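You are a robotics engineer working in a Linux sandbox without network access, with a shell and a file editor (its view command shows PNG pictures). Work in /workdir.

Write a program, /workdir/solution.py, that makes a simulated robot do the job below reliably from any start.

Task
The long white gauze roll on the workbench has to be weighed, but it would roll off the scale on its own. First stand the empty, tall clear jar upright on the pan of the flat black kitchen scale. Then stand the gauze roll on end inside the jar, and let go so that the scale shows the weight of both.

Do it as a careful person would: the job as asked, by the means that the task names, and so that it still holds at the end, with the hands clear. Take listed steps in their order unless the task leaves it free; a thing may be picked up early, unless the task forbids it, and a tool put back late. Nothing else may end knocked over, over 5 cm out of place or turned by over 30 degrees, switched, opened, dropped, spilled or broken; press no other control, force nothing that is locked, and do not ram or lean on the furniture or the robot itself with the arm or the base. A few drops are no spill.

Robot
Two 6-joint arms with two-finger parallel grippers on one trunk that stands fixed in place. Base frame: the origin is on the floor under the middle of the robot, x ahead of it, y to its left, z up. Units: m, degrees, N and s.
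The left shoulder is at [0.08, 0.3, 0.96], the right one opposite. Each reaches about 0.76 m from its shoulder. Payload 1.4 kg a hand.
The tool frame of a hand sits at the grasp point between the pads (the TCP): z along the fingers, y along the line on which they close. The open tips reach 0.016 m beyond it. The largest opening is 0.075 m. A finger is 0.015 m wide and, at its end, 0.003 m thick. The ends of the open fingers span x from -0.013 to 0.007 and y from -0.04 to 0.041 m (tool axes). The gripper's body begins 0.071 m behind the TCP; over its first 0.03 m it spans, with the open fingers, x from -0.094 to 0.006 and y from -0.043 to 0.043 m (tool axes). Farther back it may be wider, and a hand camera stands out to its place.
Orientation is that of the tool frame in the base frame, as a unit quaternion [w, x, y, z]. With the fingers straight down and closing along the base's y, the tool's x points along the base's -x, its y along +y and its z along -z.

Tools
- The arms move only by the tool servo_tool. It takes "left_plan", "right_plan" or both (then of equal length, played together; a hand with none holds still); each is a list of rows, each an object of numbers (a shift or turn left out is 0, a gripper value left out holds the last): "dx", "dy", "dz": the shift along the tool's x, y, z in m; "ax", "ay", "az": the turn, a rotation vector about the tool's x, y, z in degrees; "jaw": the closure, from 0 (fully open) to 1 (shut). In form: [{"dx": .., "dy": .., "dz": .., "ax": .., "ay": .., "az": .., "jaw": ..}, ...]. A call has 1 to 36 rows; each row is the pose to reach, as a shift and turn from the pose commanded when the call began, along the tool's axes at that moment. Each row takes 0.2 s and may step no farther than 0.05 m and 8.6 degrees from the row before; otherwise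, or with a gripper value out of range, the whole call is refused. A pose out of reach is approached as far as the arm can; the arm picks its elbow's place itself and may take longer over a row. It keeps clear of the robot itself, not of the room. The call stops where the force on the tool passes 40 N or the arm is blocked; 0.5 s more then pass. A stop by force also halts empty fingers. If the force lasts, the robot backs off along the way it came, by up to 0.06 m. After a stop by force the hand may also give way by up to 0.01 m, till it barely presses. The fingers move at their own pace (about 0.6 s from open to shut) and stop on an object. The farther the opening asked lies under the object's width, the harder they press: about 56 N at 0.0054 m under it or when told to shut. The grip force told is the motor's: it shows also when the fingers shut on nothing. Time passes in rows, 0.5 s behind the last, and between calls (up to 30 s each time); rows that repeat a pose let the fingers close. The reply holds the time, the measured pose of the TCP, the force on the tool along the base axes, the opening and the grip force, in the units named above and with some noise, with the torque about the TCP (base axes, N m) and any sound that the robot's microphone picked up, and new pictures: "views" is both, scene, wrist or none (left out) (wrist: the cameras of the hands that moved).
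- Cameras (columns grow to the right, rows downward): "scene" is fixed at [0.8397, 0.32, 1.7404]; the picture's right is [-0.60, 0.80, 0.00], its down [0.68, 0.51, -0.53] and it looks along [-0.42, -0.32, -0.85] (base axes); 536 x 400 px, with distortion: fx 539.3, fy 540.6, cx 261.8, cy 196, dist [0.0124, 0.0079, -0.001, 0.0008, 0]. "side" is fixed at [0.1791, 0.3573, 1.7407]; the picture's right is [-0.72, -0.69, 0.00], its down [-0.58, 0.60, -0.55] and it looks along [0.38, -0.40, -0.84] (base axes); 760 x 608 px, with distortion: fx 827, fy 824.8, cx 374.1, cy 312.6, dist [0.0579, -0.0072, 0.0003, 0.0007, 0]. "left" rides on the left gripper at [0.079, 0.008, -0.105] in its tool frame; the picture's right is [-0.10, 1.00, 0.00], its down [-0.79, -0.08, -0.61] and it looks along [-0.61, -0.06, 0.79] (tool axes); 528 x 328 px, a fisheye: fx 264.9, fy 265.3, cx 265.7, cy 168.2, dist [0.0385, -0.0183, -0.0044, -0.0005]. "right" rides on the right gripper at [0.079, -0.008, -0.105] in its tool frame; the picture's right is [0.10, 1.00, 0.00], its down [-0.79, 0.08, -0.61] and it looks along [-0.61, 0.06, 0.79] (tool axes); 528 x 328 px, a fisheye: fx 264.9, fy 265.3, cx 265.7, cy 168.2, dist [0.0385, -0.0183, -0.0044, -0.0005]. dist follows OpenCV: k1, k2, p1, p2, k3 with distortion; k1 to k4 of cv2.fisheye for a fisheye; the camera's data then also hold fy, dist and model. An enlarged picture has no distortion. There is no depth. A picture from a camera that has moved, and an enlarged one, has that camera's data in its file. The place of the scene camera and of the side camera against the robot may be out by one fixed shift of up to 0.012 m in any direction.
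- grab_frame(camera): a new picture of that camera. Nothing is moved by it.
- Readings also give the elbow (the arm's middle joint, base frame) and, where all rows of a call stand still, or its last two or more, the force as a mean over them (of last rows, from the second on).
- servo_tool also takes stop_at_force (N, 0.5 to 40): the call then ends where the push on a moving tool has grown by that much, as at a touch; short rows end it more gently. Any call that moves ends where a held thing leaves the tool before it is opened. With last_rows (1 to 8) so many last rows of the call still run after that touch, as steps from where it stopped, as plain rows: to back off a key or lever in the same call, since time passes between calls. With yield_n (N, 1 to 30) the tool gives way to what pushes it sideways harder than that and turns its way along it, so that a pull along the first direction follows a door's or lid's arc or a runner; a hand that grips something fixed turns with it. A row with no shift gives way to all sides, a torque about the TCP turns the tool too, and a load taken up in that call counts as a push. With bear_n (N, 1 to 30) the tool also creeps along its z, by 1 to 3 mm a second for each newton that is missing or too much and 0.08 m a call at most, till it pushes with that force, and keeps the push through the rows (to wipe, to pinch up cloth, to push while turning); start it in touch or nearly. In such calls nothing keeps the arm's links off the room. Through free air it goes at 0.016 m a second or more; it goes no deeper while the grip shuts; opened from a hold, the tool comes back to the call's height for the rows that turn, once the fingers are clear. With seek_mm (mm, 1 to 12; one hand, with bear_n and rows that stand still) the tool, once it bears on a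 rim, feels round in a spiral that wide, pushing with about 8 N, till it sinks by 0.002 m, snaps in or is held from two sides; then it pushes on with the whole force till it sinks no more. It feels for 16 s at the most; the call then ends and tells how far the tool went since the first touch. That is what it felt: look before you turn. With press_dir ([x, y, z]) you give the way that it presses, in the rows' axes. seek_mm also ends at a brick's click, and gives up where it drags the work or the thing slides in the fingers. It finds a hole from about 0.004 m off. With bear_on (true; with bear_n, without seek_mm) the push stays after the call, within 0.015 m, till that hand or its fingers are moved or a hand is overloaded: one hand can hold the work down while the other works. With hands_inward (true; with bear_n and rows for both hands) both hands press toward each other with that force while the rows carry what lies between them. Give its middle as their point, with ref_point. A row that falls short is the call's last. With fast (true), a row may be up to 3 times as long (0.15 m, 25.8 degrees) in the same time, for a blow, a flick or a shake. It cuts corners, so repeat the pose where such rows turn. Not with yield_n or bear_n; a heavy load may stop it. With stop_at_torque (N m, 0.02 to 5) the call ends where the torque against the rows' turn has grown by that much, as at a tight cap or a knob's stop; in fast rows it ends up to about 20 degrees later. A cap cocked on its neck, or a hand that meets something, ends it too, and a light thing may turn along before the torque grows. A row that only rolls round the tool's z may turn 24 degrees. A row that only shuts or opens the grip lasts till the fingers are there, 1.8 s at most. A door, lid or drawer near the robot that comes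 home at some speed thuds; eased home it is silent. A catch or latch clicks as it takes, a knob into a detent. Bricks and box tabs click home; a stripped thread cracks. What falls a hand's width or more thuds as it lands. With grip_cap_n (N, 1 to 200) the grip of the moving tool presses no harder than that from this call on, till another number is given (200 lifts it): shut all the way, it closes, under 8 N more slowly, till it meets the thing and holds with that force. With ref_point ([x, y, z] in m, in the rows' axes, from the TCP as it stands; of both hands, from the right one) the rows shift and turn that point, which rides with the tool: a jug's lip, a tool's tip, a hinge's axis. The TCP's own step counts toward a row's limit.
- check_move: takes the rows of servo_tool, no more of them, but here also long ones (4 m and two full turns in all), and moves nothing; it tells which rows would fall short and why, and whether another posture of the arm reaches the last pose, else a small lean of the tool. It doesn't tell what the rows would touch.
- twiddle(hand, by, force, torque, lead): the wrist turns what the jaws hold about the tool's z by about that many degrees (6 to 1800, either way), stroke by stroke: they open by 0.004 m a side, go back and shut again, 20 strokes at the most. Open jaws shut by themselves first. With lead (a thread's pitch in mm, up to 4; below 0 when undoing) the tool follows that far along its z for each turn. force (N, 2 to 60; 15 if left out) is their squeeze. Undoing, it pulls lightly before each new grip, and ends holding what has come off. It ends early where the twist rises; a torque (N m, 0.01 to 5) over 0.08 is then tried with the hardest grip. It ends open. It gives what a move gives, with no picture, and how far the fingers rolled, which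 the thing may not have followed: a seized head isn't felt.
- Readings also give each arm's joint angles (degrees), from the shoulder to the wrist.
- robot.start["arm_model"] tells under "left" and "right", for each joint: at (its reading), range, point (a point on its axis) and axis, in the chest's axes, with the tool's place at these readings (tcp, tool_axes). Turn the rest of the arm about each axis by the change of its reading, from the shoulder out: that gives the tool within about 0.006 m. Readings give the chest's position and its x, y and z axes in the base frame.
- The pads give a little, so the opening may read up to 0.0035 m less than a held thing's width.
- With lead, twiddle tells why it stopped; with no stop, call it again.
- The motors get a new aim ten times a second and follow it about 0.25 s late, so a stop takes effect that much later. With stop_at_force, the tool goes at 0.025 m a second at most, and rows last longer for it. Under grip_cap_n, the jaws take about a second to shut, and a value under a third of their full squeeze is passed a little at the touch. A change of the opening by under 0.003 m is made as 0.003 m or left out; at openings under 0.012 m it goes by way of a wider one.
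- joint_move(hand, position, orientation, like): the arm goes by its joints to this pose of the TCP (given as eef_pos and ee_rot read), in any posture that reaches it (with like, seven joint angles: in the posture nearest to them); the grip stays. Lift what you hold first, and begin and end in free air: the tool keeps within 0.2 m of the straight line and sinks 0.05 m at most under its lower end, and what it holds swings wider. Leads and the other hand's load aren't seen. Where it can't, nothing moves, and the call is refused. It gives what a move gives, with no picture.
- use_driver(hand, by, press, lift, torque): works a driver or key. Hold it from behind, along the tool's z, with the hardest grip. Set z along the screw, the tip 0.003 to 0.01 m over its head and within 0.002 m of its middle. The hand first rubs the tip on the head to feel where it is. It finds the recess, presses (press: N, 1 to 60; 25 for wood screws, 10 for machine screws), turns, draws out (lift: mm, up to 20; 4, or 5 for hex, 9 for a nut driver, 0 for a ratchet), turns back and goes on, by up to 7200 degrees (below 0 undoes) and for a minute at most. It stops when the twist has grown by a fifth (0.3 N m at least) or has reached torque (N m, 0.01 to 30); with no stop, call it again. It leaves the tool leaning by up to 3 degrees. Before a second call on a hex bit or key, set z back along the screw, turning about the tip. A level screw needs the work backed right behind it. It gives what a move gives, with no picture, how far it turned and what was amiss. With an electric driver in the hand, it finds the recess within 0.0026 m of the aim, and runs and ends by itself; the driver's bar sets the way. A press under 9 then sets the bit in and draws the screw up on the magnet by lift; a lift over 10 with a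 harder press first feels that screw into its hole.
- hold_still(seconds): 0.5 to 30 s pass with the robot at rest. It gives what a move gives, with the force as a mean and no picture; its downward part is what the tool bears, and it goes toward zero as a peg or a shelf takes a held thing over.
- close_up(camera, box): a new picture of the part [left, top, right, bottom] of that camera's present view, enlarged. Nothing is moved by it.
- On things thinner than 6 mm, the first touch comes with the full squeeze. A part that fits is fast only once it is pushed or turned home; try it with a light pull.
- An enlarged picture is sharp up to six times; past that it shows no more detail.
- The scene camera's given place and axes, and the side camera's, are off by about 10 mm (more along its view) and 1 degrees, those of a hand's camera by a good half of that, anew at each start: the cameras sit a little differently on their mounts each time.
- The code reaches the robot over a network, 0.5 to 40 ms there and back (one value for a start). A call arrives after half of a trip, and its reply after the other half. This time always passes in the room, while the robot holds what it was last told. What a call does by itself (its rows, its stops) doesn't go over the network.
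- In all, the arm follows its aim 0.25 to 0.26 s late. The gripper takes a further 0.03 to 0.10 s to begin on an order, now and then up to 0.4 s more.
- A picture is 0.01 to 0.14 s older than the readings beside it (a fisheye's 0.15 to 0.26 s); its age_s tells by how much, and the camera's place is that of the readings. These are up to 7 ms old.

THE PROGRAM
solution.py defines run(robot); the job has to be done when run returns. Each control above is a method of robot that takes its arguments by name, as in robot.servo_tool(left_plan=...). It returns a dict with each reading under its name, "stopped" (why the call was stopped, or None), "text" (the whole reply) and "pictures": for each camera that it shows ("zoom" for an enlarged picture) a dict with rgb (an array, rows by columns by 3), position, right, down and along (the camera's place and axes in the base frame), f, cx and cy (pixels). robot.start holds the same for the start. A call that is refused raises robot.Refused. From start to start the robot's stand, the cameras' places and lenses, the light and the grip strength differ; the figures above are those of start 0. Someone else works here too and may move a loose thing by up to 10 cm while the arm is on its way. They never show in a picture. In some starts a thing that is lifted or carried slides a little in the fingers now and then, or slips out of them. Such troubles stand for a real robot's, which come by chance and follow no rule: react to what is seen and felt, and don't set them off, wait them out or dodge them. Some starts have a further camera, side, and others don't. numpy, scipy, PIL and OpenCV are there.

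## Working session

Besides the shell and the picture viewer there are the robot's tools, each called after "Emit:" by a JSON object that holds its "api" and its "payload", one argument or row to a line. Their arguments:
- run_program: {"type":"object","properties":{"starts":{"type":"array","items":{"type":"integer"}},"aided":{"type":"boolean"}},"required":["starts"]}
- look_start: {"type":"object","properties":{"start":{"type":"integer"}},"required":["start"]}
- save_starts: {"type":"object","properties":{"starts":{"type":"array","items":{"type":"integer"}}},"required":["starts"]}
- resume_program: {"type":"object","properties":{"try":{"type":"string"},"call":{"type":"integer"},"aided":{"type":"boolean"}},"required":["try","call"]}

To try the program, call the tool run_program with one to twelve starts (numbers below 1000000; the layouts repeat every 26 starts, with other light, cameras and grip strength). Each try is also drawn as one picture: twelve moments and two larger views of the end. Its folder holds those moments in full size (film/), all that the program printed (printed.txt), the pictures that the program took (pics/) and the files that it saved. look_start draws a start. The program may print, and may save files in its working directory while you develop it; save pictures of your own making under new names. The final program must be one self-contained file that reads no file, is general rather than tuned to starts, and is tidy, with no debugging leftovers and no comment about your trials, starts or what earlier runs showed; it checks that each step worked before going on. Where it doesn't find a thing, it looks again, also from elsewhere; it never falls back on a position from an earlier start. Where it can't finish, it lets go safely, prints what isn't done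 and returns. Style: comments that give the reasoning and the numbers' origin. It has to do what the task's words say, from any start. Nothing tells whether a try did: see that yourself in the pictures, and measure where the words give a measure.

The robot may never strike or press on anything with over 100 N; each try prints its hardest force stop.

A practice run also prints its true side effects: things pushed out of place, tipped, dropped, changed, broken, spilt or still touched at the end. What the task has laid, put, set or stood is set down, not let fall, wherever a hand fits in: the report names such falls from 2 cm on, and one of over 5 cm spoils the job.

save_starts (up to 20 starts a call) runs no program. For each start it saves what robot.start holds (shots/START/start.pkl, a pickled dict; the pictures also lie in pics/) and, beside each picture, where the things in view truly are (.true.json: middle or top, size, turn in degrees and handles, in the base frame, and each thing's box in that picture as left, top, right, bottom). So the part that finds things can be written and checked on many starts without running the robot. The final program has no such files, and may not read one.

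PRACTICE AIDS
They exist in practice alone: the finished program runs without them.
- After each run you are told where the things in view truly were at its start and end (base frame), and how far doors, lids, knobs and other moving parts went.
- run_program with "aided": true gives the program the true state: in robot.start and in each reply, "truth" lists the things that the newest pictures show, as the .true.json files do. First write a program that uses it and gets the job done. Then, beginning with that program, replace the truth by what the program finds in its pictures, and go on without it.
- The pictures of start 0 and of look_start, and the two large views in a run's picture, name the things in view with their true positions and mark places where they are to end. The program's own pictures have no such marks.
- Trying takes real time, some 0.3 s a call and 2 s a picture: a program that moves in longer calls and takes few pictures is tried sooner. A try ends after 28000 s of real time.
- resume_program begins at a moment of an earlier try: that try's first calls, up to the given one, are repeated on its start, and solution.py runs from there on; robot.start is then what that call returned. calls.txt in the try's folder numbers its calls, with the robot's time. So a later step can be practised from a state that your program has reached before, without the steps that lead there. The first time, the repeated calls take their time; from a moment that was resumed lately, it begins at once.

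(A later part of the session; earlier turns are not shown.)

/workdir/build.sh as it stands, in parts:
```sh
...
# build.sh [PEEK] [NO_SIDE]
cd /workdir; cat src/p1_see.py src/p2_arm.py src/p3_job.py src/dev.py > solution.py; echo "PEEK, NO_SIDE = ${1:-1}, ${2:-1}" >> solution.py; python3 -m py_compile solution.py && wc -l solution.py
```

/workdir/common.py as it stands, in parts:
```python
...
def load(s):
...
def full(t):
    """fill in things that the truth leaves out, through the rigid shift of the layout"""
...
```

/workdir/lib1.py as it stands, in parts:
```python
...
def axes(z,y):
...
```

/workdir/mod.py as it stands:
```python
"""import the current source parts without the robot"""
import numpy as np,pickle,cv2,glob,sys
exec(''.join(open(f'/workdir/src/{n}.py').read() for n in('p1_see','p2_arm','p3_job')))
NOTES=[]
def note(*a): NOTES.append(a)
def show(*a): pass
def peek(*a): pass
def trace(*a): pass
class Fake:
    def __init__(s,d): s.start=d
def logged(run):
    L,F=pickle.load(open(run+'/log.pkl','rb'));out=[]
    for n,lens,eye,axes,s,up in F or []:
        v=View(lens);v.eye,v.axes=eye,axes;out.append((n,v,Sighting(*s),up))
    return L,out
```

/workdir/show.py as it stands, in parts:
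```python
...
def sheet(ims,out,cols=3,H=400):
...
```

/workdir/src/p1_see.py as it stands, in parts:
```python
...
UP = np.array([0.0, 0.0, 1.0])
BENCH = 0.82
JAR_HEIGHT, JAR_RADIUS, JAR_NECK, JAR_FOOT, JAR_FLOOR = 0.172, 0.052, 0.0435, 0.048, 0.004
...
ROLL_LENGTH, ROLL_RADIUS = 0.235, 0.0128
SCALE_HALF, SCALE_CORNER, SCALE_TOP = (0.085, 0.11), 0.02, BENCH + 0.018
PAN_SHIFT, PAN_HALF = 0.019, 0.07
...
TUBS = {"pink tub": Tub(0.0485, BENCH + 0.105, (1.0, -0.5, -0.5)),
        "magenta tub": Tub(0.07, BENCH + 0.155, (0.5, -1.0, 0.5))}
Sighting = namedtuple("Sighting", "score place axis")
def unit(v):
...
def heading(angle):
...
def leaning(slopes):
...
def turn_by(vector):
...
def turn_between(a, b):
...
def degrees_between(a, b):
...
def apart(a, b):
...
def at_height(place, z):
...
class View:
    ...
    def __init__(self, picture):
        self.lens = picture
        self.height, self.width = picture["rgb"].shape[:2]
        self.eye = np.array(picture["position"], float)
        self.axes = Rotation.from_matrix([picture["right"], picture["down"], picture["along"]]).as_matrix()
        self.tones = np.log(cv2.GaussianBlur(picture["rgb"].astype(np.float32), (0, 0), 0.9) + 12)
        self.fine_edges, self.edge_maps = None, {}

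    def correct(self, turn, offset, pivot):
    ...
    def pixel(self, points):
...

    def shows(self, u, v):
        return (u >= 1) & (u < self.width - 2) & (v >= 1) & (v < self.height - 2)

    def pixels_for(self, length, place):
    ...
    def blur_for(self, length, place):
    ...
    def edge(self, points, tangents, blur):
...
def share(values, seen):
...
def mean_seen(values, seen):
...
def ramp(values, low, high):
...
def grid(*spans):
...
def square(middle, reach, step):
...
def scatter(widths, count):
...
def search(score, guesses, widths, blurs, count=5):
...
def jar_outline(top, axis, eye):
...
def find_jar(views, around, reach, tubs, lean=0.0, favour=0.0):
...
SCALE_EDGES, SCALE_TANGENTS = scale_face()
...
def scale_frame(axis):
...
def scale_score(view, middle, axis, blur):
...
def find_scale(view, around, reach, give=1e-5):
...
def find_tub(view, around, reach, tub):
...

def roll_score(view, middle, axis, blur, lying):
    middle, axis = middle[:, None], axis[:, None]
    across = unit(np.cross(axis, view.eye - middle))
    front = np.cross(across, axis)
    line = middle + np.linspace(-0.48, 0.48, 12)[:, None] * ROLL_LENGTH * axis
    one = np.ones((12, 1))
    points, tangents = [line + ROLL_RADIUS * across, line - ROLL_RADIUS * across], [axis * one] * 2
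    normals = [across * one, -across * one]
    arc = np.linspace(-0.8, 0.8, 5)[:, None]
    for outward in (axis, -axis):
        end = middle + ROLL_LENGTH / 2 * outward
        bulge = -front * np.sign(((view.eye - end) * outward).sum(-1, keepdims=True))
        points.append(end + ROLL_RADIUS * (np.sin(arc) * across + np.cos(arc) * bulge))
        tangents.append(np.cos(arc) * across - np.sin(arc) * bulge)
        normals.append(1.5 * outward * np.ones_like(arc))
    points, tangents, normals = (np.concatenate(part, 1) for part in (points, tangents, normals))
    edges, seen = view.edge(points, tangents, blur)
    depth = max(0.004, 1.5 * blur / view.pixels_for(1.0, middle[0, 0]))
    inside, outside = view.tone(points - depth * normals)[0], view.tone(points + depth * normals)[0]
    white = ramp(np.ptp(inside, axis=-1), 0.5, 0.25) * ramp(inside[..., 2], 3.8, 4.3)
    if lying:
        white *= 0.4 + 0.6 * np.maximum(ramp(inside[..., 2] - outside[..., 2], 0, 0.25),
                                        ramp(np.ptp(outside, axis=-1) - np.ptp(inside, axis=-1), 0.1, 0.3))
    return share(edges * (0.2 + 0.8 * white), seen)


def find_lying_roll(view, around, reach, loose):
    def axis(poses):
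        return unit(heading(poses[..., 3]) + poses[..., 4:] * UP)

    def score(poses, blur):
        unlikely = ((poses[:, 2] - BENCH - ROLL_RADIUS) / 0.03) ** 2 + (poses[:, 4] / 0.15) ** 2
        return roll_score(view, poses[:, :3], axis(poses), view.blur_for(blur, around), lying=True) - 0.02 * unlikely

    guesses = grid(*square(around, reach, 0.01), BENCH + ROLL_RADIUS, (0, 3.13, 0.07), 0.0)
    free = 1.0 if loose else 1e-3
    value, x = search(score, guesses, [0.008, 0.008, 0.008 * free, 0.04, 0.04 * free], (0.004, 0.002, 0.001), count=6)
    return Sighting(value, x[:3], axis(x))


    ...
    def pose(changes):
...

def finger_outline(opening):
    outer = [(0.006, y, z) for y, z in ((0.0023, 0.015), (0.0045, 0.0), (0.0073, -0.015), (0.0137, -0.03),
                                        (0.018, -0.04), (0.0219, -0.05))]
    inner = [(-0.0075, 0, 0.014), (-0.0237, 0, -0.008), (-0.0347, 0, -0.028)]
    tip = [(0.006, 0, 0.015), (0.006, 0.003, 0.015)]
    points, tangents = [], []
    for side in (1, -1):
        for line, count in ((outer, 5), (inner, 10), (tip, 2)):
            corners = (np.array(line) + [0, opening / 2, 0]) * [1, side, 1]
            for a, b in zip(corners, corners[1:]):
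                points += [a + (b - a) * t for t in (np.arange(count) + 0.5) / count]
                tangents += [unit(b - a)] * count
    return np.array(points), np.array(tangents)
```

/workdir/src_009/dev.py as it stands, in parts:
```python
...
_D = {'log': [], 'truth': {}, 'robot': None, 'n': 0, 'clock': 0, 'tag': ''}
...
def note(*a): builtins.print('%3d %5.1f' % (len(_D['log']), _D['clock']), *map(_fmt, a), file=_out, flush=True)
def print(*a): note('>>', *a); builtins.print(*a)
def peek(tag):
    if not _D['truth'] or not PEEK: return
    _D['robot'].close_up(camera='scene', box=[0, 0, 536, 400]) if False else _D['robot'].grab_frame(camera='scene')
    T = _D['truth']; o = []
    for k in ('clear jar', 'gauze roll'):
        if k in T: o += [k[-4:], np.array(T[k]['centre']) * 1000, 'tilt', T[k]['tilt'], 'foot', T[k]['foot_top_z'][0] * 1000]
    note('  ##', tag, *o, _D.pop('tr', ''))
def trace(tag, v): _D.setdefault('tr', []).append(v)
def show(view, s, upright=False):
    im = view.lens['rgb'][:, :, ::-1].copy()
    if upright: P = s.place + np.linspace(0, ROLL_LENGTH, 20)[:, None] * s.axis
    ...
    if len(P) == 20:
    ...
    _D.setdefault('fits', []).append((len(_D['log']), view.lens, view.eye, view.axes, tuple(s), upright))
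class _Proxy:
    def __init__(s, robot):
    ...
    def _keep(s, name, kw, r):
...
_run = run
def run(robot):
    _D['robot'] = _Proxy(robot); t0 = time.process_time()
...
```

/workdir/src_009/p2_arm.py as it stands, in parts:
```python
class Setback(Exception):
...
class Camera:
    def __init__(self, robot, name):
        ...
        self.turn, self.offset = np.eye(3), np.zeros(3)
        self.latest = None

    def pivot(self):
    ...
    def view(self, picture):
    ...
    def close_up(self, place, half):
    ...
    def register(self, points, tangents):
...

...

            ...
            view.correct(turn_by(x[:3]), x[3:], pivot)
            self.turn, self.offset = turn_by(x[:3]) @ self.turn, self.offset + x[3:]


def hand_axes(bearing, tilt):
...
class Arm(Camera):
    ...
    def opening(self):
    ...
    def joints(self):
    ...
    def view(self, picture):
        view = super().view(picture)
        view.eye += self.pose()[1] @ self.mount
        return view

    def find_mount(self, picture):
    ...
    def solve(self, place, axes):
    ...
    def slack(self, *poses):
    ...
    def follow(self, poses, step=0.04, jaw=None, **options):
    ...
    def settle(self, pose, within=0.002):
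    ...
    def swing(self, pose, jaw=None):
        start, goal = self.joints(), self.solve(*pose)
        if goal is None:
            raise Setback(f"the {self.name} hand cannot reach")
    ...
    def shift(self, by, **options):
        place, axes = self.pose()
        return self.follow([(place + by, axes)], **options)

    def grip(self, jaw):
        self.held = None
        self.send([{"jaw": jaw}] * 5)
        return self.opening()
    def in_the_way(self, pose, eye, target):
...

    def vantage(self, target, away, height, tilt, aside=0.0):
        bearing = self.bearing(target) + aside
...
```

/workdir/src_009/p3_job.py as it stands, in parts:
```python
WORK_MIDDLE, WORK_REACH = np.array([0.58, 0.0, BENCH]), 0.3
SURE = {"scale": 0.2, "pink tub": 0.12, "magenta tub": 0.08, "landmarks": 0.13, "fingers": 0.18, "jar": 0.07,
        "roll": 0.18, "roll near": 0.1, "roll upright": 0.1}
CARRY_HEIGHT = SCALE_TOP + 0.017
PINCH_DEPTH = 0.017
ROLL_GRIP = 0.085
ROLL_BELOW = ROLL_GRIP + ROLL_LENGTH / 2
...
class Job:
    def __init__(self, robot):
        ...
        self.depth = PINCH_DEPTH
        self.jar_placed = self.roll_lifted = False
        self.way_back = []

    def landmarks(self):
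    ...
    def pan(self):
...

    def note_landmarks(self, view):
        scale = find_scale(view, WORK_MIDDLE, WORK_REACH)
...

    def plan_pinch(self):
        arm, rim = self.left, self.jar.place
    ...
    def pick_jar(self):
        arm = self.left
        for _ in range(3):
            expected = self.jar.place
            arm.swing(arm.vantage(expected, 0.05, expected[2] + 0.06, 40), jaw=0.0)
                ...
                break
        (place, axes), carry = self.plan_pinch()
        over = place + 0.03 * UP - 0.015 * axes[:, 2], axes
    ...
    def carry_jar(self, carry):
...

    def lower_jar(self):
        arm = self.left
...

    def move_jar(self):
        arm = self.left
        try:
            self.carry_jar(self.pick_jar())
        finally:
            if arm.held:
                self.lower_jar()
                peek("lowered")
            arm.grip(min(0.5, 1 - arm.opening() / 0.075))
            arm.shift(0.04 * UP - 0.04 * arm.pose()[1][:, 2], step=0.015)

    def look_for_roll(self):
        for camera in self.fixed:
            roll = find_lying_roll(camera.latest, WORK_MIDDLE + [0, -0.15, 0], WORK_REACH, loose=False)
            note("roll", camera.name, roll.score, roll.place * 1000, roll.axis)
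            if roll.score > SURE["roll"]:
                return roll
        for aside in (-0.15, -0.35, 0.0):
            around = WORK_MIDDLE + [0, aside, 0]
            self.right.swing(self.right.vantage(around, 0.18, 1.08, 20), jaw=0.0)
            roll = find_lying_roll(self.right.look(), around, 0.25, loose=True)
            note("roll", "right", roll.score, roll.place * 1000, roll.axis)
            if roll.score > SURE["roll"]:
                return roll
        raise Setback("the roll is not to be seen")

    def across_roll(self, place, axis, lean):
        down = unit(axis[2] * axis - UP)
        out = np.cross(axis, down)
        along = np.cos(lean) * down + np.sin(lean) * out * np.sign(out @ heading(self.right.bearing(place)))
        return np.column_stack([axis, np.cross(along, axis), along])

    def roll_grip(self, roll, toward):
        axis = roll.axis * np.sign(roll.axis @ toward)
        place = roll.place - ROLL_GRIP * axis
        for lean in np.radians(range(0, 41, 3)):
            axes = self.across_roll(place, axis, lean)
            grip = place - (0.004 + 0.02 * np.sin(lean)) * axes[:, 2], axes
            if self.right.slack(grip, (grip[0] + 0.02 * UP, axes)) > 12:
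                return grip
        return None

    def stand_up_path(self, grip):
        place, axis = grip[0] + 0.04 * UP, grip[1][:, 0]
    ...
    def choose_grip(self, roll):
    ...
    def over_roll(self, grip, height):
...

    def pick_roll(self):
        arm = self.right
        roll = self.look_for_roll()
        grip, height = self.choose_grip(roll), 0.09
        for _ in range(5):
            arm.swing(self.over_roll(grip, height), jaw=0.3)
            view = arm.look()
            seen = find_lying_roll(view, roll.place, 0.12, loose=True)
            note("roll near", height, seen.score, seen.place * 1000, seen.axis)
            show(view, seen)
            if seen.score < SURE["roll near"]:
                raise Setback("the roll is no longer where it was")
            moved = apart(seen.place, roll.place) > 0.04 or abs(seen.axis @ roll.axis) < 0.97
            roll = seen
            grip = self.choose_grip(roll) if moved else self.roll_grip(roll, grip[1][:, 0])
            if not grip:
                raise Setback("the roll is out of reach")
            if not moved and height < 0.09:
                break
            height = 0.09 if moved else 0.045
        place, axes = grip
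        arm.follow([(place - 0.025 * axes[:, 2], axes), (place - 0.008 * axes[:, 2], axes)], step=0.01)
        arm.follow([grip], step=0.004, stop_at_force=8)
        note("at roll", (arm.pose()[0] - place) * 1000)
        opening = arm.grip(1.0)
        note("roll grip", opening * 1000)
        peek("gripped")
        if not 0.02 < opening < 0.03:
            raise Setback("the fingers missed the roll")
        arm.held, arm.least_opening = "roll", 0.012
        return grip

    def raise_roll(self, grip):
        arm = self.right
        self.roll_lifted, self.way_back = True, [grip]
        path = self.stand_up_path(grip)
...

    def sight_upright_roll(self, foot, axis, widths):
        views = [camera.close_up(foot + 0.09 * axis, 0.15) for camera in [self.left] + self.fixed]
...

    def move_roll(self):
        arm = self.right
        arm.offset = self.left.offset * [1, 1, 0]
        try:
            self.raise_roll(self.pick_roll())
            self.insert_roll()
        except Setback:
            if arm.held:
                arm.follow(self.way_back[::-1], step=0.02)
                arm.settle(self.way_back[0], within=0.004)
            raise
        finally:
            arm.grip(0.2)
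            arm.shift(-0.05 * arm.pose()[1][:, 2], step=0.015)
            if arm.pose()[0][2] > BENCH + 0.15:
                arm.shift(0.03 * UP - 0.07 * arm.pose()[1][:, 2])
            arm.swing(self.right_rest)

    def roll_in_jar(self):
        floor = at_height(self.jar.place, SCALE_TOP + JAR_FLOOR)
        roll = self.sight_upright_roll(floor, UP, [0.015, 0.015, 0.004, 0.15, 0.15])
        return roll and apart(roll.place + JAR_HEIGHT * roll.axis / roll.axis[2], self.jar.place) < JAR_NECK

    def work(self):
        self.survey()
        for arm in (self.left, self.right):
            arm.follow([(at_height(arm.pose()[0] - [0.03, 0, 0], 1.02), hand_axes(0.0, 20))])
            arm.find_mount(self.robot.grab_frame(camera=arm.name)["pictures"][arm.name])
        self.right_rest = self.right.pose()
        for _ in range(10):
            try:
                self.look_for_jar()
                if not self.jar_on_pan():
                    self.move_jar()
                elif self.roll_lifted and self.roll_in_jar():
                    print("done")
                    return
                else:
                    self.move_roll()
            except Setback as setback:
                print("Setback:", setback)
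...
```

```bash
cd /workdir && python3 - <<'E'
s=open('src/p1_see.py').read()
s=s.replace('''        self.fine_edges, self.edge_maps = None, {}
''','''        self.clear = np.pad(np.ones((self.height - 4, self.width - 4), np.uint8), 2)
        self.fine_edges, self.edge_maps = None, {}
''')
s=s.replace('''    def shows(self, u, v):
        return (u >= 1) & (u < self.width - 2) & (v >= 1) & (v < self.height - 2)
''','''    def hide(self, points):
        hull = cv2.convexHull(np.clip(np.column_stack(self.pixel(points)), -2e4, 2e4).astype(np.int32))
        cv2.drawContours(self.clear, [hull], 0, 0, cv2.FILLED)

    def shows(self, u, v):
        return self.clear[np.clip(v, 0, self.height - 1).astype(int), np.clip(u, 0, self.width - 1).astype(int)] > 0
''')
a=s.index('def roll_score'); b=s.index('def find_lying_roll')
s=s[:a]+'''def roll_score(view, middle, axis, blur, lying):
    middle, axis = middle[:, None], axis[:, None]
    across = unit(np.cross(axis, view.eye - middle))
    front = np.cross(across, axis)
    line = middle + np.linspace(-0.48, 0.48, 20)[:, None] * ROLL_LENGTH * axis
    one = np.ones((20, 1))
    points, tangents = [line + ROLL_RADIUS * across, line - ROLL_RADIUS * across], [axis * one] * 2
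    normals = [across * one, -across * one]
    arc = np.linspace(-0.8, 0.8, 5)[:, None]
    for outward in (axis, -axis):
        end = middle + ROLL_LENGTH / 2 * outward
        bulge = -front * np.sign(((view.eye - end) * outward).sum(-1, keepdims=True))
        points.append(end + ROLL_RADIUS * (np.sin(arc) * across + np.cos(arc) * bulge))
        tangents.append(np.cos(arc) * across - np.sin(arc) * bulge)
        normals.append(1.5 * outward * np.ones_like(arc))
    points, tangents, normals = (np.concatenate(part, 1) for part in (points, tangents, normals))
    edges, seen = view.edge(points, tangents, blur)
    if lying:
        depth = max(0.004, 1.5 * blur / view.pixels_for(1.0, middle[0, 0]))
        inside, outside = view.tone(points - depth * normals)[0], view.tone(points + depth * normals)[0]
        edges *= 0.4 + 0.6 * np.maximum(ramp(inside[..., 2] - outside[..., 2], 0, 0.25),
                                        ramp(np.ptp(outside, axis=-1) - np.ptp(inside, axis=-1), 0.1, 0.3))
    edges, seen = (a.reshape(len(a), 10, 5) for a in (edges, seen))
    parts, seen = np.maximum(mean_seen(edges, seen), 0) + 0.005, seen.mean(-1)
    outline = share(np.hstack([np.sqrt(parts[:, :4] * parts[:, 4:8]), parts[:, 8:]]),
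                    np.hstack([np.minimum(seen[:, :4], seen[:, 4:8]), seen[:, 8:]]))
    tone, seen = view.tone(line)
    return outline * mean_seen(ramp(np.ptp(tone, axis=-1), 0.55, 0.3) * ramp(tone[..., 2], 3.6, 4.1), seen) ** 2


'''+s[b:]
s+='''

def gripper_hulls(opening):
    fingers = [(x, y, z) for z, back, out in ((0.017, -0.009, 0.004), (-0.01, -0.027, 0.008), (-0.03, -0.038, 0.016),
                                              (-0.065, -0.055, 0.03))
               for x, y in ((0.008, -0.001), (0.008, out), (back, -0.001))]
    body = grid((-0.08, 0.008, 0.088), (-0.07, 0.07, 0.035), -0.061)
    return [(np.array(fingers) + [0, opening / 2, 0]) * [1, side, 1] for side in (1, -1)] + [body]
'''
open('src/p1_see.py','w').write(s)
s=open('src/p2_arm.py').read()
s=s.replace('''        view.eye += self.pose()[1] @ self.mount
        return view
''','''        place, axes = self.pose()
        view.eye += axes @ self.mount
        for hull in gripper_hulls(self.opening()):
            view.hide(place + hull @ axes.T)
        return view
''')
open('src/p2_arm.py','w').write(s)
E
cat >> mod.py <<'E'
def hand_view(L,i,mount=None):
    """view of log entry i with the gripper masked, uncorrected"""
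    name=L[i][1]['camera'];j=i
    while name+'_eef_pos' not in L[j][2] or L[j][2][name+'_eef_pos'] is None: j-=1
    key=(id(L),name)
    if key not in _arms:_arms[key]=Arm(Fake(L[0][2]),name)
    arm=_arms[key];arm.reading=L[j][2]
    return arm.view(list(L[i][2]['pictures'].values())[0])
_arms={}
def truth_at(L,i):
    T={}
    for n,kw,r in L[:i+1]:
        for t in r.get('truth') or []:T[t['name']]=t
    return T
def draw(view,s,kind,col=(0,255,0),im=None):
    if im is None:
        im=view.lens['rgb'][:,:,::-1].copy();im[view.clear==0]=im[view.clear==0]//2+np.uint8([60,0,0])
    if kind=='up':P=s.place+np.linspace(0,ROLL_LENGTH,20)[:,None]*s.axis
    elif kind=='lying':P=s.place+np.linspace(-.5,.5,20)[:,None]*ROLL_LENGTH*s.axis
    elif kind=='jar':P=jar_outline(s.place[None],s.axis[None],view.eye)[0][0]
    else:P=s.place+SCALE_EDGES@scale_frame(s.axis)
    if len(P)==20:
        a=unit(np.cross(s.axis,view.eye-s.place))*ROLL_RADIUS;P=np.vstack([P+a,P-a])
    for u,v in zip(*view.pixel(P)):
        if abs(u)<3000 and abs(v)<3000:cv2.circle(im,(int(u*16),int(v*16)),22,col,-1,cv2.LINE_AA,4)
    return im
def label(im,t):cv2.putText(im,t,(5,22),0,0.7,(0,255,0),2);return im
E
cat > b_roll.py <<'E'
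from mod import *
from common import *
from show import sheet
def true_roll(t):
    r=t['gauze roll'];return np.array(r['centre']),heading(np.radians(r['yaw']))
def false_best(view,around,reach,c,ax,loose):
    def score(p,blur):
        d=p[:,:3]-c;side=np.abs(d@np.cross(ax,UP))
        return roll_score(view,p[:,:3],heading(p[:,3]),view.blur_for(blur,around),True)*((side>0.045)|(np.abs(heading(p[:,3])@ax)<.95))
    return search(score,grid(*square(around,reach,.01),BENCH+ROLL_RADIUS,(0,3.13,.07)),[.008,.008,.008 if loose else 1e-5,.04],(.004,.002,.001),count=6)[0]
if __name__=='__main__':
  if sys.argv[1]=='fixed':
    for s in range(int(sys.argv[2]),int(sys.argv[3])):
        d,t=load(s);c,ax=true_roll(full(t));o=[]
        for cam in('scene','side'):
            v=View(d['pictures'][cam]);around=WORK_MIDDLE+[0,-.15,0];r=find_lying_roll(v,around,.3,False)
            o.append('%.2f d%3.0f false %.2f'%(r.score,apart(r.place,c)*1000,false_best(v,around,.3,c,ax,False)))
        print(s,' | '.join(o),flush=True)
  else:
    ims=[]
    for run in sys.argv[1:]:
        L,F=logged(run)
        for i,(n,kw,r) in enumerate(L):
            if n=='grab_frame' and kw['camera']=='right':
                v=hand_view(L,i);c,ax=true_roll(truth_at(L,i));r=find_lying_roll(v,c,.12,True)
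                ims.append(label(draw(v,r,'lying'),'%d %.2f f%.2f d%.0f'%(i,r.score,false_best(v,c,.12,c,ax,True),apart(r.place,c)*1000)))
    sheet(ims,'v/a.jpg',6,200)
E
(python3 b_roll.py fixed 0 40 > o1.txt & python3 b_roll.py runs/009_start13 runs/009_start4 runs/008_start1; wait); paste - - < o1.txt
```

```text
Still running in the background as job /tmp/bash_jobs.1000/b3f8afebef74 (pid 3249).
```

View /workdir/v/a.jpg

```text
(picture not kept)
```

```bash
cd /workdir; cat /tmp/bash_jobs.1000/b3f8afebef74/rc 2>/dev/null; ps aux | grep b_roll | head -3; paste - - < o1.txt
```

```text
0
agent     3288  0.0  0.0   4320  2668 ?        S    14:21   0:00 grep b_roll
0 0.37 d 23 false 0.16 | 0.20 d  2 false 0.11	1 0.37 d 16 false 0.23 | 0.23 d 13 false 0.15
2 0.38 d 28 false 0.14 | 0.36 d 16 false 0.22	3 0.34 d 24 false 0.20 | 0.36 d 20 false 0.17
4 0.38 d 40 false 0.14 | 0.30 d  2 false 0.13	5 0.36 d 22 false 0.21 | 0.17 d 15 false 0.12
6 0.37 d 14 false 0.15 | 0.37 d 12 false 0.15	7 0.39 d 35 false 0.15 | 0.39 d  8 false 0.11
8 0.37 d 14 false 0.15 | 0.34 d 21 false 0.21	9 0.38 d 23 false 0.12 | 0.30 d 23 false 0.11
10 0.35 d 28 false 0.24 | 0.36 d  6 false 0.15	11 0.39 d 29 false 0.14 | 0.42 d 10 false 0.15
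12 0.35 d 48 false 0.13 | 0.29 d 14 false 0.15	13 0.39 d 28 false 0.14 | 0.38 d 10 false 0.10
14 0.37 d 16 false 0.13 | 0.39 d 10 false 0.10	15 0.39 d  6 false 0.15 | 0.34 d 20 false 0.11
16 0.34 d 29 false 0.17 | 0.36 d 11 false 0.12	17 0.37 d 33 false 0.16 | 0.40 d 19 false 0.12
18 0.38 d 15 false 0.12 | 0.37 d  7 false 0.15	19 0.30 d 29 false 0.14 | 0.38 d 16 false 0.13
20 0.37 d 31 false 0.13 | 0.33 d 36 false 0.09	21 0.34 d 16 false 0.16 | 0.28 d  6 false 0.13
22 0.35 d  8 false 0.16 | 0.38 d  6 false 0.14	23 0.37 d 18 false 0.15 | 0.35 d  4 false 0.13
24 0.40 d 11 false 0.22 | 0.23 d 12 false 0.15	25 0.39 d 14 false 0.20 | 0.29 d 23 false 0.12
26 0.39 d 13 false 0.20 | 0.33 d 23 false 0.15	27 0.38 d 25 false 0.19 | 0.35 d 22 false 0.16
28 0.37 d 26 false 0.12 | 0.32 d 19 false 0.13	29 0.30 d 11 false 0.13 | 0.30 d 29 false 0.12
30 0.32 d 27 false 0.15 | 0.30 d 25 false 0.12	31 0.38 d 16 false 0.17 | 0.21 d 27 false 0.15
32 0.38 d 36 false 0.14 | 0.24 d 27 false 0.18	33 0.36 d  3 false 0.13 | 0.38 d 11 false 0.18
34 0.23 d 71 false 0.13 | 0.35 d 51 false 0.12	35 0.36 d  9 false 0.16 | 0.40 d 22 false 0.23
36 0.39 d 10 false 0.12 | 0.26 d  7 false 0.16	37 0.41 d 20 false 0.17 | 0.36 d  9 false 0.21
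38 0.41 d  6 false 0.15 | 0.25 d  8 false 0.17	39 0.37 d  9 false 0.21 | 0.36 d 18 false 0.16
```

```bash
cd /workdir && python3 - <<'E'
s=open('src/p1_see.py').read()
a=s.index('def find_lying_roll'); b=s.index('def finger_outline')
s=s[:a]+'''def find_lying_roll(view, around, reach, give=1e-5):
    def axis(poses):
        return unit(heading(poses[..., 3]) + poses[..., 4:] * UP)

    def score(poses, blur):
        unlikely = ((poses[:, 2] - BENCH - ROLL_RADIUS) / 0.03) ** 2 + (poses[:, 4] / 0.15) ** 2
        return roll_score(view, poses[:, :3], axis(poses), view.blur_for(blur, around), lying=True) - 0.02 * unlikely

    guesses = grid(*square(around, reach, 0.01), BENCH + ROLL_RADIUS, (0, 3.13, 0.07), 0.0)
    value, x = search(score, guesses, [0.008, 0.008, give, 0.04, 5 * give], (0.004, 0.002, 0.001), count=6)
    return Sighting(value, x[:3], axis(x))


def refit_roll(views, pivot, behind, axis, widths, lying):
    sideways = unit(np.cross(axis, UP if lying else heading(0.0)))
    frame = np.array([sideways, np.cross(axis, sideways), axis])

    def pose(changes):
        direction = leaning(changes[..., 3:]) @ frame
        return pivot + changes[..., :3] @ frame + (ROLL_LENGTH / 2 - behind) * direction, direction

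    def fits(changes, blur):
        return [roll_score(view, *pose(changes), view.blur_for(blur, pivot), lying) for view in views]

    def score(changes, blur):
        return sum(fits(changes, blur)) - 0.003 * ((changes / widths) ** 2).sum(1)

    _, x = search(score, scatter(widths, 20000), np.minimum(np.array(widths) / 3, 0.03), (0.004, 0.002, 0.0012))
    note("   roll views", [f[0] for f in fits(x[None], 0.0012)])
    return Sighting(np.max(fits(x[None], 0.0012)), *pose(x))


'''+s[b:]
open('src/p1_see.py','w').write(s)

s=open('src/p2_arm.py').read()
s=s.replace('''        self.latest = None
''','''        self.latest, self.placed = None, False
''')
s=s.replace('''            self.turn, self.offset = turn_by(x[:3]) @ self.turn, self.offset + x[3:]
''','''            self.turn, self.offset = turn_by(x[:3]) @ self.turn, self.offset + x[3:]
            self.placed = True
''')
a=s.index('    def vantage(')
s=s[:a]+'''    def vantage(self, target, away, height, tilt, aside=0.0, glance=0.0):
        bearing = self.bearing(target) + aside
        for more in range(0, 40, 5):
            for back in (0.0, 0.03, 0.06, 0.1):
                place = target - (away + back) * heading(bearing) + 0.12 * glance * heading(bearing + np.pi / 2)
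                pose = at_height(place, height), hand_axes(bearing + glance, tilt + more)
                if self.slack(pose) > 5:
                    return pose
        return None
'''
s=s.replace('''        start, goal = self.joints(), self.solve(*pose)
        if goal is None:''','''        start, goal = self.joints(), pose and self.solve(*pose)
        if goal is None:''')
s=s.replace('''    def grip(self, jaw):''','''    def touch_down(self, height):
        for _ in range(8):
            before = self.pose()[0][2]
            stopped = self.shift(-(max(before - height, 0) + 0.015) * UP, step=0.004, stop_at_force=6)
            after = self.pose()[0][2]
            note("lower", (before - height) * 1000, (after - height) * 1000, bool(stopped), self.reading[self.name + "_contact_force"])
            if stopped and before - after < 0.003 and after < height + 0.01:
                return

    def grip(self, jaw):''')
open('src/p2_arm.py','w').write(s)

s=open('src/p3_job.py').read()
def sub(start,end,new):
    global s
    a=s.index(start); b=s.index(end,a); s=s[:a]+new+s[b:]
sub('SURE = {','CARRY_HEIGHT','''SURE = {"scale": 0.165, "scale moved": 0.2, "pink tub": 0.12, "magenta tub": 0.08, "landmarks": 0.13, "fingers": 0.18,
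        "jar": 0.07, "roll": 0.17, "roll near": 0.06, "roll upright": 0.12}
''')
s=s.replace('''        self.jar_placed = self.roll_lifted = False
''','''        self.placings, self.jar_placed, self.roll_released = 0, False, False
''')
sub('    def note_landmarks','    def plan_pinch','''    def note_landmarks(self, camera, give=1e-5):
        view = camera.latest
        scale = find_scale(view, WORK_MIDDLE, WORK_REACH, give)
        note("scale", camera.name, scale.score, scale.place * 1000, scale.axis)
        if self.scale:
            before = scale_score(view, self.scale.place[None], self.scale.axis[None], view.blur_for(0.0015, WORK_MIDDLE))
            if scale.score > max(SURE["scale moved"], 2 * before[0]):
                note("SCALE MOVED")
                self.scale = scale
        elif scale.score > SURE["scale"]:
            self.scale, camera.placed = scale._replace(place=at_height(scale.place, SCALE_TOP)), True
        else:
            return
        for name, tub in TUBS.items():
            seen = find_tub(view, WORK_MIDDLE + [0.05, 0.1, 0], WORK_REACH, tub)
            note(name, seen.score, seen.place * 1000)
            if seen.score > SURE[name] and (name not in self.tubs or apart(seen.place, self.tubs[name]) > 0.012):
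                self.tubs[name] = seen.place

    def survey(self):
        for camera in self.fixed:
            camera.look()
            if self.scale and not camera.placed:
                camera.register(*self.landmarks())
            if camera.placed or not self.scale:
                self.note_landmarks(camera)

    def look_for_scale(self):
        self.survey()
        for arm, aside in ((self.right, 0.0), (self.right, 0.5), (self.left, -0.5), (self.left, 0.0)):
            if self.scale:
                return
            rest = arm.pose()
            arm.swing(arm.vantage(WORK_MIDDLE, 0.12, 1.07, 20, aside))
            arm.look()
            self.note_landmarks(arm, give=0.012)
            arm.swing(rest)
            self.survey()
        if not self.scale:
            raise Setback("the scale is not to be seen")

    def watchers(self):
        return [self.left] + [camera for camera in self.fixed if camera.placed]

    def sight_jar(self, cameras, reach):
        self.survey()
        self.left.look()
        self.left.register(*self.landmarks())
        around = at_height(self.jar_expected, BENCH + JAR_HEIGHT)
        rough = find_jar([camera.latest for camera in cameras], around, reach, self.tubs, favour=0.2)
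        views = [camera.close_up(rough.place - 0.06 * UP, 0.12) for camera in cameras]
        jar = find_jar(views, rough.place, 0.02, self.tubs, lean=0.24)
        note("jar", rough.score, rough.place * 1000, "|", jar.score, jar.place * 1000, np.degrees(jar.axis[:2]))
        for view in views: show(view, jar, "jar")
        if jar.score > SURE["jar"]:
            self.jar, self.jar_expected = jar, jar.place
        return jar.score > SURE["jar"]

    def look_for_jar(self):
        arm, eye = self.left, self.fixed[0].latest.eye
        if self.jar_expected is None:
            views = [camera.latest for camera in self.fixed if camera.placed]
            self.jar_expected = find_jar(views, self.pan() + JAR_HEIGHT * UP, 0.25, self.tubs).place if views else self.pan()
        for target, away in ((self.jar_expected, 0.15), (self.pan(), 0.25)):
            rim = at_height(target, BENCH + JAR_HEIGHT)
            poses = filter(None, (arm.vantage(rim, away, 1.13, 25, aside, glance=0.35) for aside in (-0.3, 0.0, -0.6)))
            for pose in sorted(poses, key=lambda pose: arm.in_the_way(pose, eye, rim))[:2]:
                arm.swing(pose, jaw=0.9)
                self.jar_expected = rim
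                if self.sight_jar(self.watchers(), 0.22):
                    return
        raise Setback("the jar is not to be seen")

    def jar_on_pan(self):
        off = scale_frame(self.scale.axis) @ (self.jar.place - JAR_HEIGHT * self.jar.axis - self.pan())
        note("jar off pan", off * 1000, degrees_between(self.jar.axis, UP))
        allowed = PAN_HALF - JAR_FOOT + (0.006 if self.jar_placed else -0.008 if self.placings < 3 else 0.0)
        self.jar_placed = np.abs(off).max() < allowed and degrees_between(self.jar.axis, UP) < 7
        return self.jar_placed

''')
sub('        for _ in range(3):\n            expected','        (place, axes), carry','''        for _ in range(2):
            expected = self.jar.place
            arm.swing(arm.vantage(expected, 0.05, expected[2] + 0.06, 40), jaw=0.0)
            if not self.sight_jar([arm], 0.12):
                raise Setback("the jar is no longer where it was")
            if apart(self.jar.place, expected) < 0.025:
                break
        else:
            raise Setback("the looks at the jar do not agree")
''')
sub('    def lower_jar','    def across_roll','''    def move_jar(self):
        arm = self.left
        try:
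            self.carry_jar(self.pick_jar())
            self.placings += 1
        finally:
            if arm.held:
                arm.touch_down(SCALE_TOP + JAR_HEIGHT)
                peek("lowered")
            arm.grip(min(0.5, 1 - arm.opening() / 0.075))
            arm.shift(0.04 * UP - 0.04 * arm.pose()[1][:, 2], step=0.015)

    def look_for_roll(self):
        arm = self.right
        seen = [find_lying_roll(camera.latest, WORK_MIDDLE + [0, -0.12, 0], WORK_REACH) for camera in self.fixed]
        for roll in seen: note("roll", roll.score, roll.place * 1000, roll.axis)
        likely = [roll.place for roll in sorted(seen, key=lambda roll: -roll.score) if roll.score > SURE["roll"]]
        for around in likely + [self.pan() + (x, y, 0) for x, y in ((-0.05, -0.22), (-0.1, -0.38), (0.05, -0.12))]:
            pose = arm.vantage(around, 0.11, 1.05, 20)
            if pose:
                arm.swing(pose, jaw=0.0)
                arm.look()
                view = arm.close_up(around, 0.2)
                roll = find_lying_roll(view, around, 0.13, give=0.008)
                note("roll whole", roll.score, roll.place * 1000, roll.axis)
                show(view, roll, "lying")
                if roll.score > SURE["roll"]:
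                    return roll
        raise Setback("the roll is not to be seen")

''')
sub('    def roll_grip','    def stand_up_path','''    def roll_grip(self, roll, toward):
        axis = roll.axis * np.sign(roll.axis @ toward)
        place = at_height(roll.place - ROLL_GRIP * axis, BENCH + ROLL_RADIUS)
        for lean in np.radians(range(0, 41, 3)):
            axes = self.across_roll(place, unit(axis * [1, 1, 0]), lean)
            if self.right.slack((place, axes), (place + 0.03 * UP, axes)) > 10:
                return place, axes
        return None

''')
sub('    def pick_roll','    def raise_roll','''    def pick_roll(self):
        arm = self.right
        roll = self.look_for_roll()
        grip = self.choose_grip(roll)
        arm.swing(self.over_roll(grip, 0.1), jaw=0.2)
        for _ in range(2):
            arm.follow([self.over_roll(grip, 0.055)], step=0.02)
            view = arm.look()
            roll = refit_roll([view], grip[0], ROLL_LENGTH - ROLL_BELOW, grip[1][:, 0], [0.012, 0.007, 0.01, 0.07, 0.07], True)
            note("roll near", roll.score, roll.place * 1000, roll.axis, (roll.place - ROLL_GRIP * roll.axis - grip[0]) @ grip[1] * 1000)
            show(view, roll, "lying")
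            if roll.score < SURE["roll near"]:
                raise Setback("the roll is no longer where it was")
            before, grip = grip, self.roll_grip(roll, roll.axis)
            if not grip:
                raise Setback("the roll is out of reach")
            if apart(grip[0], before[0]) < 0.008:
                break
        place, axes = grip
        arm.follow([(place - 0.035 * axes[:, 2], axes), (place - 0.015 * axes[:, 2], axes)], step=0.01, jaw=0.3)
        for jaw in (0.55, 1.0):
            arm.touch_down(BENCH + 0.016 + arm.opening() / 2 * abs(axes[2, 1]))
            opening = arm.grip(jaw)
        note("roll grip", opening * 1000, (arm.pose()[0] - place) * 1000)
        peek("gripped")
        if not 0.022 < opening < 0.029:
            raise Setback("the fingers missed the roll")
        arm.held, arm.least_opening = "roll", 0.012
        return grip

''')
s=s.replace("self.roll_lifted, self.way_back = True, [grip]","self.way_back = [grip]")
sub('    def sight_upright_roll','    def move_roll','''    def sight_upright_roll(self, pivot, behind, axis, widths):
        views = [camera.close_up(pivot - 0.07 * axis, 0.17) for camera in self.watchers()]
        roll = refit_roll(views, pivot, behind, axis, widths, False)
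        for view in views: show(view, roll, "lying")
        roll = roll._replace(place=roll.place - ROLL_LENGTH / 2 * roll.axis)
        note("upright roll", roll.score, roll.place * 1000, np.degrees(roll.axis[:2]), (roll.place - pivot + behind * axis) * 1000)
        return roll if roll.score > SURE["roll upright"] else None

    def insert_roll(self):
        arm = self.right
        foot, axis = np.array([ROLL_BELOW, 0, 0.003]), np.array([-1.0, 0, 0])

        def holding_at(place):
            upright = hand_axes(arm.bearing(place), 90)
            upright = turn_between(upright @ axis, UP) @ upright
            for slant in np.radians(range(0, 25, 2)):
                axes = turn_by(-slant * upright[:, 1]) @ upright
                if arm.slack((place - axes @ foot, axes)) > 15:
                    break
            return place - axes @ foot, axes

        if not (self.sight_jar(self.watchers(), 0.15) and self.jar_on_pan()):
            raise Setback("the jar is no longer on the pan")
        mouth = self.jar.place + 0.025 * UP
        target = mouth + 0.02 * UP + 0.08 * unit((arm.pose()[0] - mouth) * [1, 1, 0])
        for look in range(5):
            pose = holding_at(target)
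            arm.follow([pose], step=0.025)
            arm.settle(pose, within=0.004)
            place, axes = arm.pose()
            length = -foot @ axis
            roll = self.sight_upright_roll(place + axes @ (foot + length * axis), length, axes @ axis,
                                           [0.015, 0.015, 0.015, 0.2, 0.2])
            peek("hover")
            if not roll:
                raise Setback("the roll is not to be seen over the jar")
            foot, axis = (roll.place - place) @ axes, roll.axis @ axes
            if look and apart(roll.place, mouth) < 0.012:
                break
            target = mouth
        else:
            raise Setback("the roll does not come over the jar's mouth")
        lowest = max(SCALE_TOP + JAR_FLOOR - 0.002, SCALE_TOP + JAR_HEIGHT + 0.02 + foot @ axis)
        note("lowest", lowest * 1000, foot * 1000)
        if lowest > SCALE_TOP + JAR_FLOOR + 0.015:
            raise Setback("the roll is held too far from its end")
        floor = at_height(self.jar.place, lowest)
        descent = [holding_at(place) for place in np.linspace(mouth, floor + 0.02 * UP, 8)]
        self.way_back += descent[:1]
        arm.follow(descent, step=0.02)
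        arm.settle(descent[-1], within=0.004)
        peek("rdown0")
        arm.follow([holding_at(floor)], step=0.005)
        peek("rdown")

''')
sub('    def move_roll','def run(robot)','''    def move_roll(self):
        arm = self.right
        arm.offset = self.left.offset * [1, 1, 0]
        try:
            self.raise_roll(self.pick_roll())
            self.roll_released = True
            self.insert_roll()
        except Setback:
            if arm.held:
                arm.follow(self.way_back[::-1], step=0.02)
                arm.touch_down(BENCH + 0.016)
            raise
        finally:
            arm.grip(min(0.3, 1 - arm.opening() / 0.075))
            arm.shift(0.015 * UP - 0.05 * arm.pose()[1][:, 2], step=0.015)
            if arm.pose()[1][2, 2] > -0.7:
                arm.shift(0.03 * UP - 0.07 * arm.pose()[1][:, 2])
            arm.swing(self.right_rest)

    def roll_in_jar(self):
        roll = self.sight_upright_roll(self.jar.place, JAR_HEIGHT, UP, [0.018, 0.018, 0.005, 0.2, 0.2])
        return roll and apart(roll.place + JAR_HEIGHT * roll.axis / roll.axis[2], self.jar.place) < JAR_NECK

    def work(self):
        for arm in (self.left, self.right):
            arm.follow([(at_height(arm.pose()[0] - [0.03, 0, 0], 1.02), hand_axes(0.0, 20))])
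            arm.find_mount(self.robot.grab_frame(camera=arm.name)["pictures"][arm.name])
        self.right_rest = self.right.pose()
        for _ in range(12):
            try:
                if not self.scale:
                    self.look_for_scale()
                self.look_for_jar()
                if not self.jar_on_pan():
                    self.move_jar()
                elif self.roll_released and self.roll_in_jar():
                    print("done")
                    return
                else:
                    self.move_roll()
            except Setback as setback:
                print("Setback:", setback)


''')
open('src/p3_job.py','w').write(s)

s=open('src/dev.py').read()
sub('def show(','class _Proxy','''def show(view, s, kind):
    im = view.lens['rgb'][:, :, ::-1].copy()
    if kind == 'jar': P = jar_outline(s.place[None], s.axis[None], view.eye)[0][0]
    else:
        P = s.place + np.linspace(-.5, .5, 20)[:, None] * ROLL_LENGTH * s.axis
        a = unit(np.cross(s.axis, view.eye - s.place)) * ROLL_RADIUS; P = np.vstack([P + a, P - a])
    for u, v in zip(*view.pixel(P)):
        if abs(u) < 3000 and abs(v) < 3000: cv2.circle(im, (int(u * 16), int(v * 16)), 24, (0, 255, 0), -1, cv2.LINE_AA, 4)
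    _D['n'] += 1; cv2.putText(im, '#%d c%d %.2f' % (_D['n'], len(_D['log']), s.score), (5, 28), 0, 1.0, (0, 255, 0), 2)
    cv2.imwrite('fit%02d.jpg' % _D['n'], im)
    _D.setdefault('fits', []).append((len(_D['log']), view.lens, view.eye, view.axes, tuple(s), kind, np.packbits(view.clear)))
''')
s=s.replace("'tilt', T[k]['tilt'], 'foot'","'t', T[k]['tilt'], 'foot'")
open('src/dev.py','w').write(s)
s=open('mod.py').read()
s=s.replace('''    for n,lens,eye,axes,s,up in F or []:
        v=View(lens);v.eye,v.axes=eye,axes;out''','''    for n,lens,eye,axes,s,up,*m in F or []:
        v=View(lens);v.eye,v.axes=eye,axes
        if m:v.clear=np.unpackbits(m[0])[:v.clear.size].reshape(v.clear.shape)
        out''')
open('mod.py','w').write(s)
E
./build.sh; cat > t_up.py <<'E'
from mod import *
from show import sheet
import time
ims=[]
for run in ('runs/009_start13','runs/009_start4'):
    L,F=logged(run);ups=[f for f in F if f[3]]
    for a,b in zip(ups[::2],ups[1::2]):
        T=truth_at(L,a[0]-1);c=np.array(T['gauze roll']['centre']);s=a[2]
        j=a[0]-1
        while not L[j][2].get('right_eef_pos'):j-=1
        tcp=np.array(L[j][2]['right_eef_pos']);off=np.array([-15,-13,0])/1e3 if '13' in run else np.array([18,-27,0])/1e3
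        t0=time.time()
        if c[2]>1: r=refit_roll([a[1],b[1]],tcp+off,.2,UP,[.015,.015,.015,.2,.2],False)
        else: r=refit_roll([a[1],b[1]],np.array([.556,.08,1.01]),.172,UP,[.018,.018,.005,.2,.2],False)
        print(a[0],np.round(NOTES[-1][1],2),np.round((r.place-off-c)*1000),c[2],round(time.time()-t0,1))
        ims+=[label(draw(x[1],r,'lying'),str(a[0])) for x in(a,b)]
sheet(ims,'v/a.jpg',8,230)
E
python3 t_up.py
```

```text
1091 solution.py
71 [0.01 0.09] [129. 278. 121.] 0.838 1.1
88 [0.07 0.  ] [118. 254. 115.] 0.838 1.0
112 [0.06 0.03] [142. 286. 113.] 0.838 1.0
134 [0.05 0.02] [ 30. 274. 120.] 0.833 1.0
152 [0.07 0.  ] [ 45. 242. 120.] 0.833 1.0
174 [0.02 0.23] [-0. -9.  0.] 1.154 1.0
178 [0.03 0.16] [-11. -20.   5.] 1.119 1.0
184 [0.03 0.19] [-11. -38.   3.] 1.125 1.0
188 [0.05 0.3 ] [3. 3. 6.] 1.132 1.0
244 [0.05 0.02] [-119.   11.   98.] 0.851 0.9
255 [0.03 0.05] [-103.   12.  105.] 0.851 1.0
78 [0.06 0.29] [-24. -14. -30.] 1.204 0.8
82 [0.03 0.3 ] [-16.  -6. -23.] 1.183 0.8
87 [0.14 0.3 ] [-1.  5.  4.] 1.154 0.9
```

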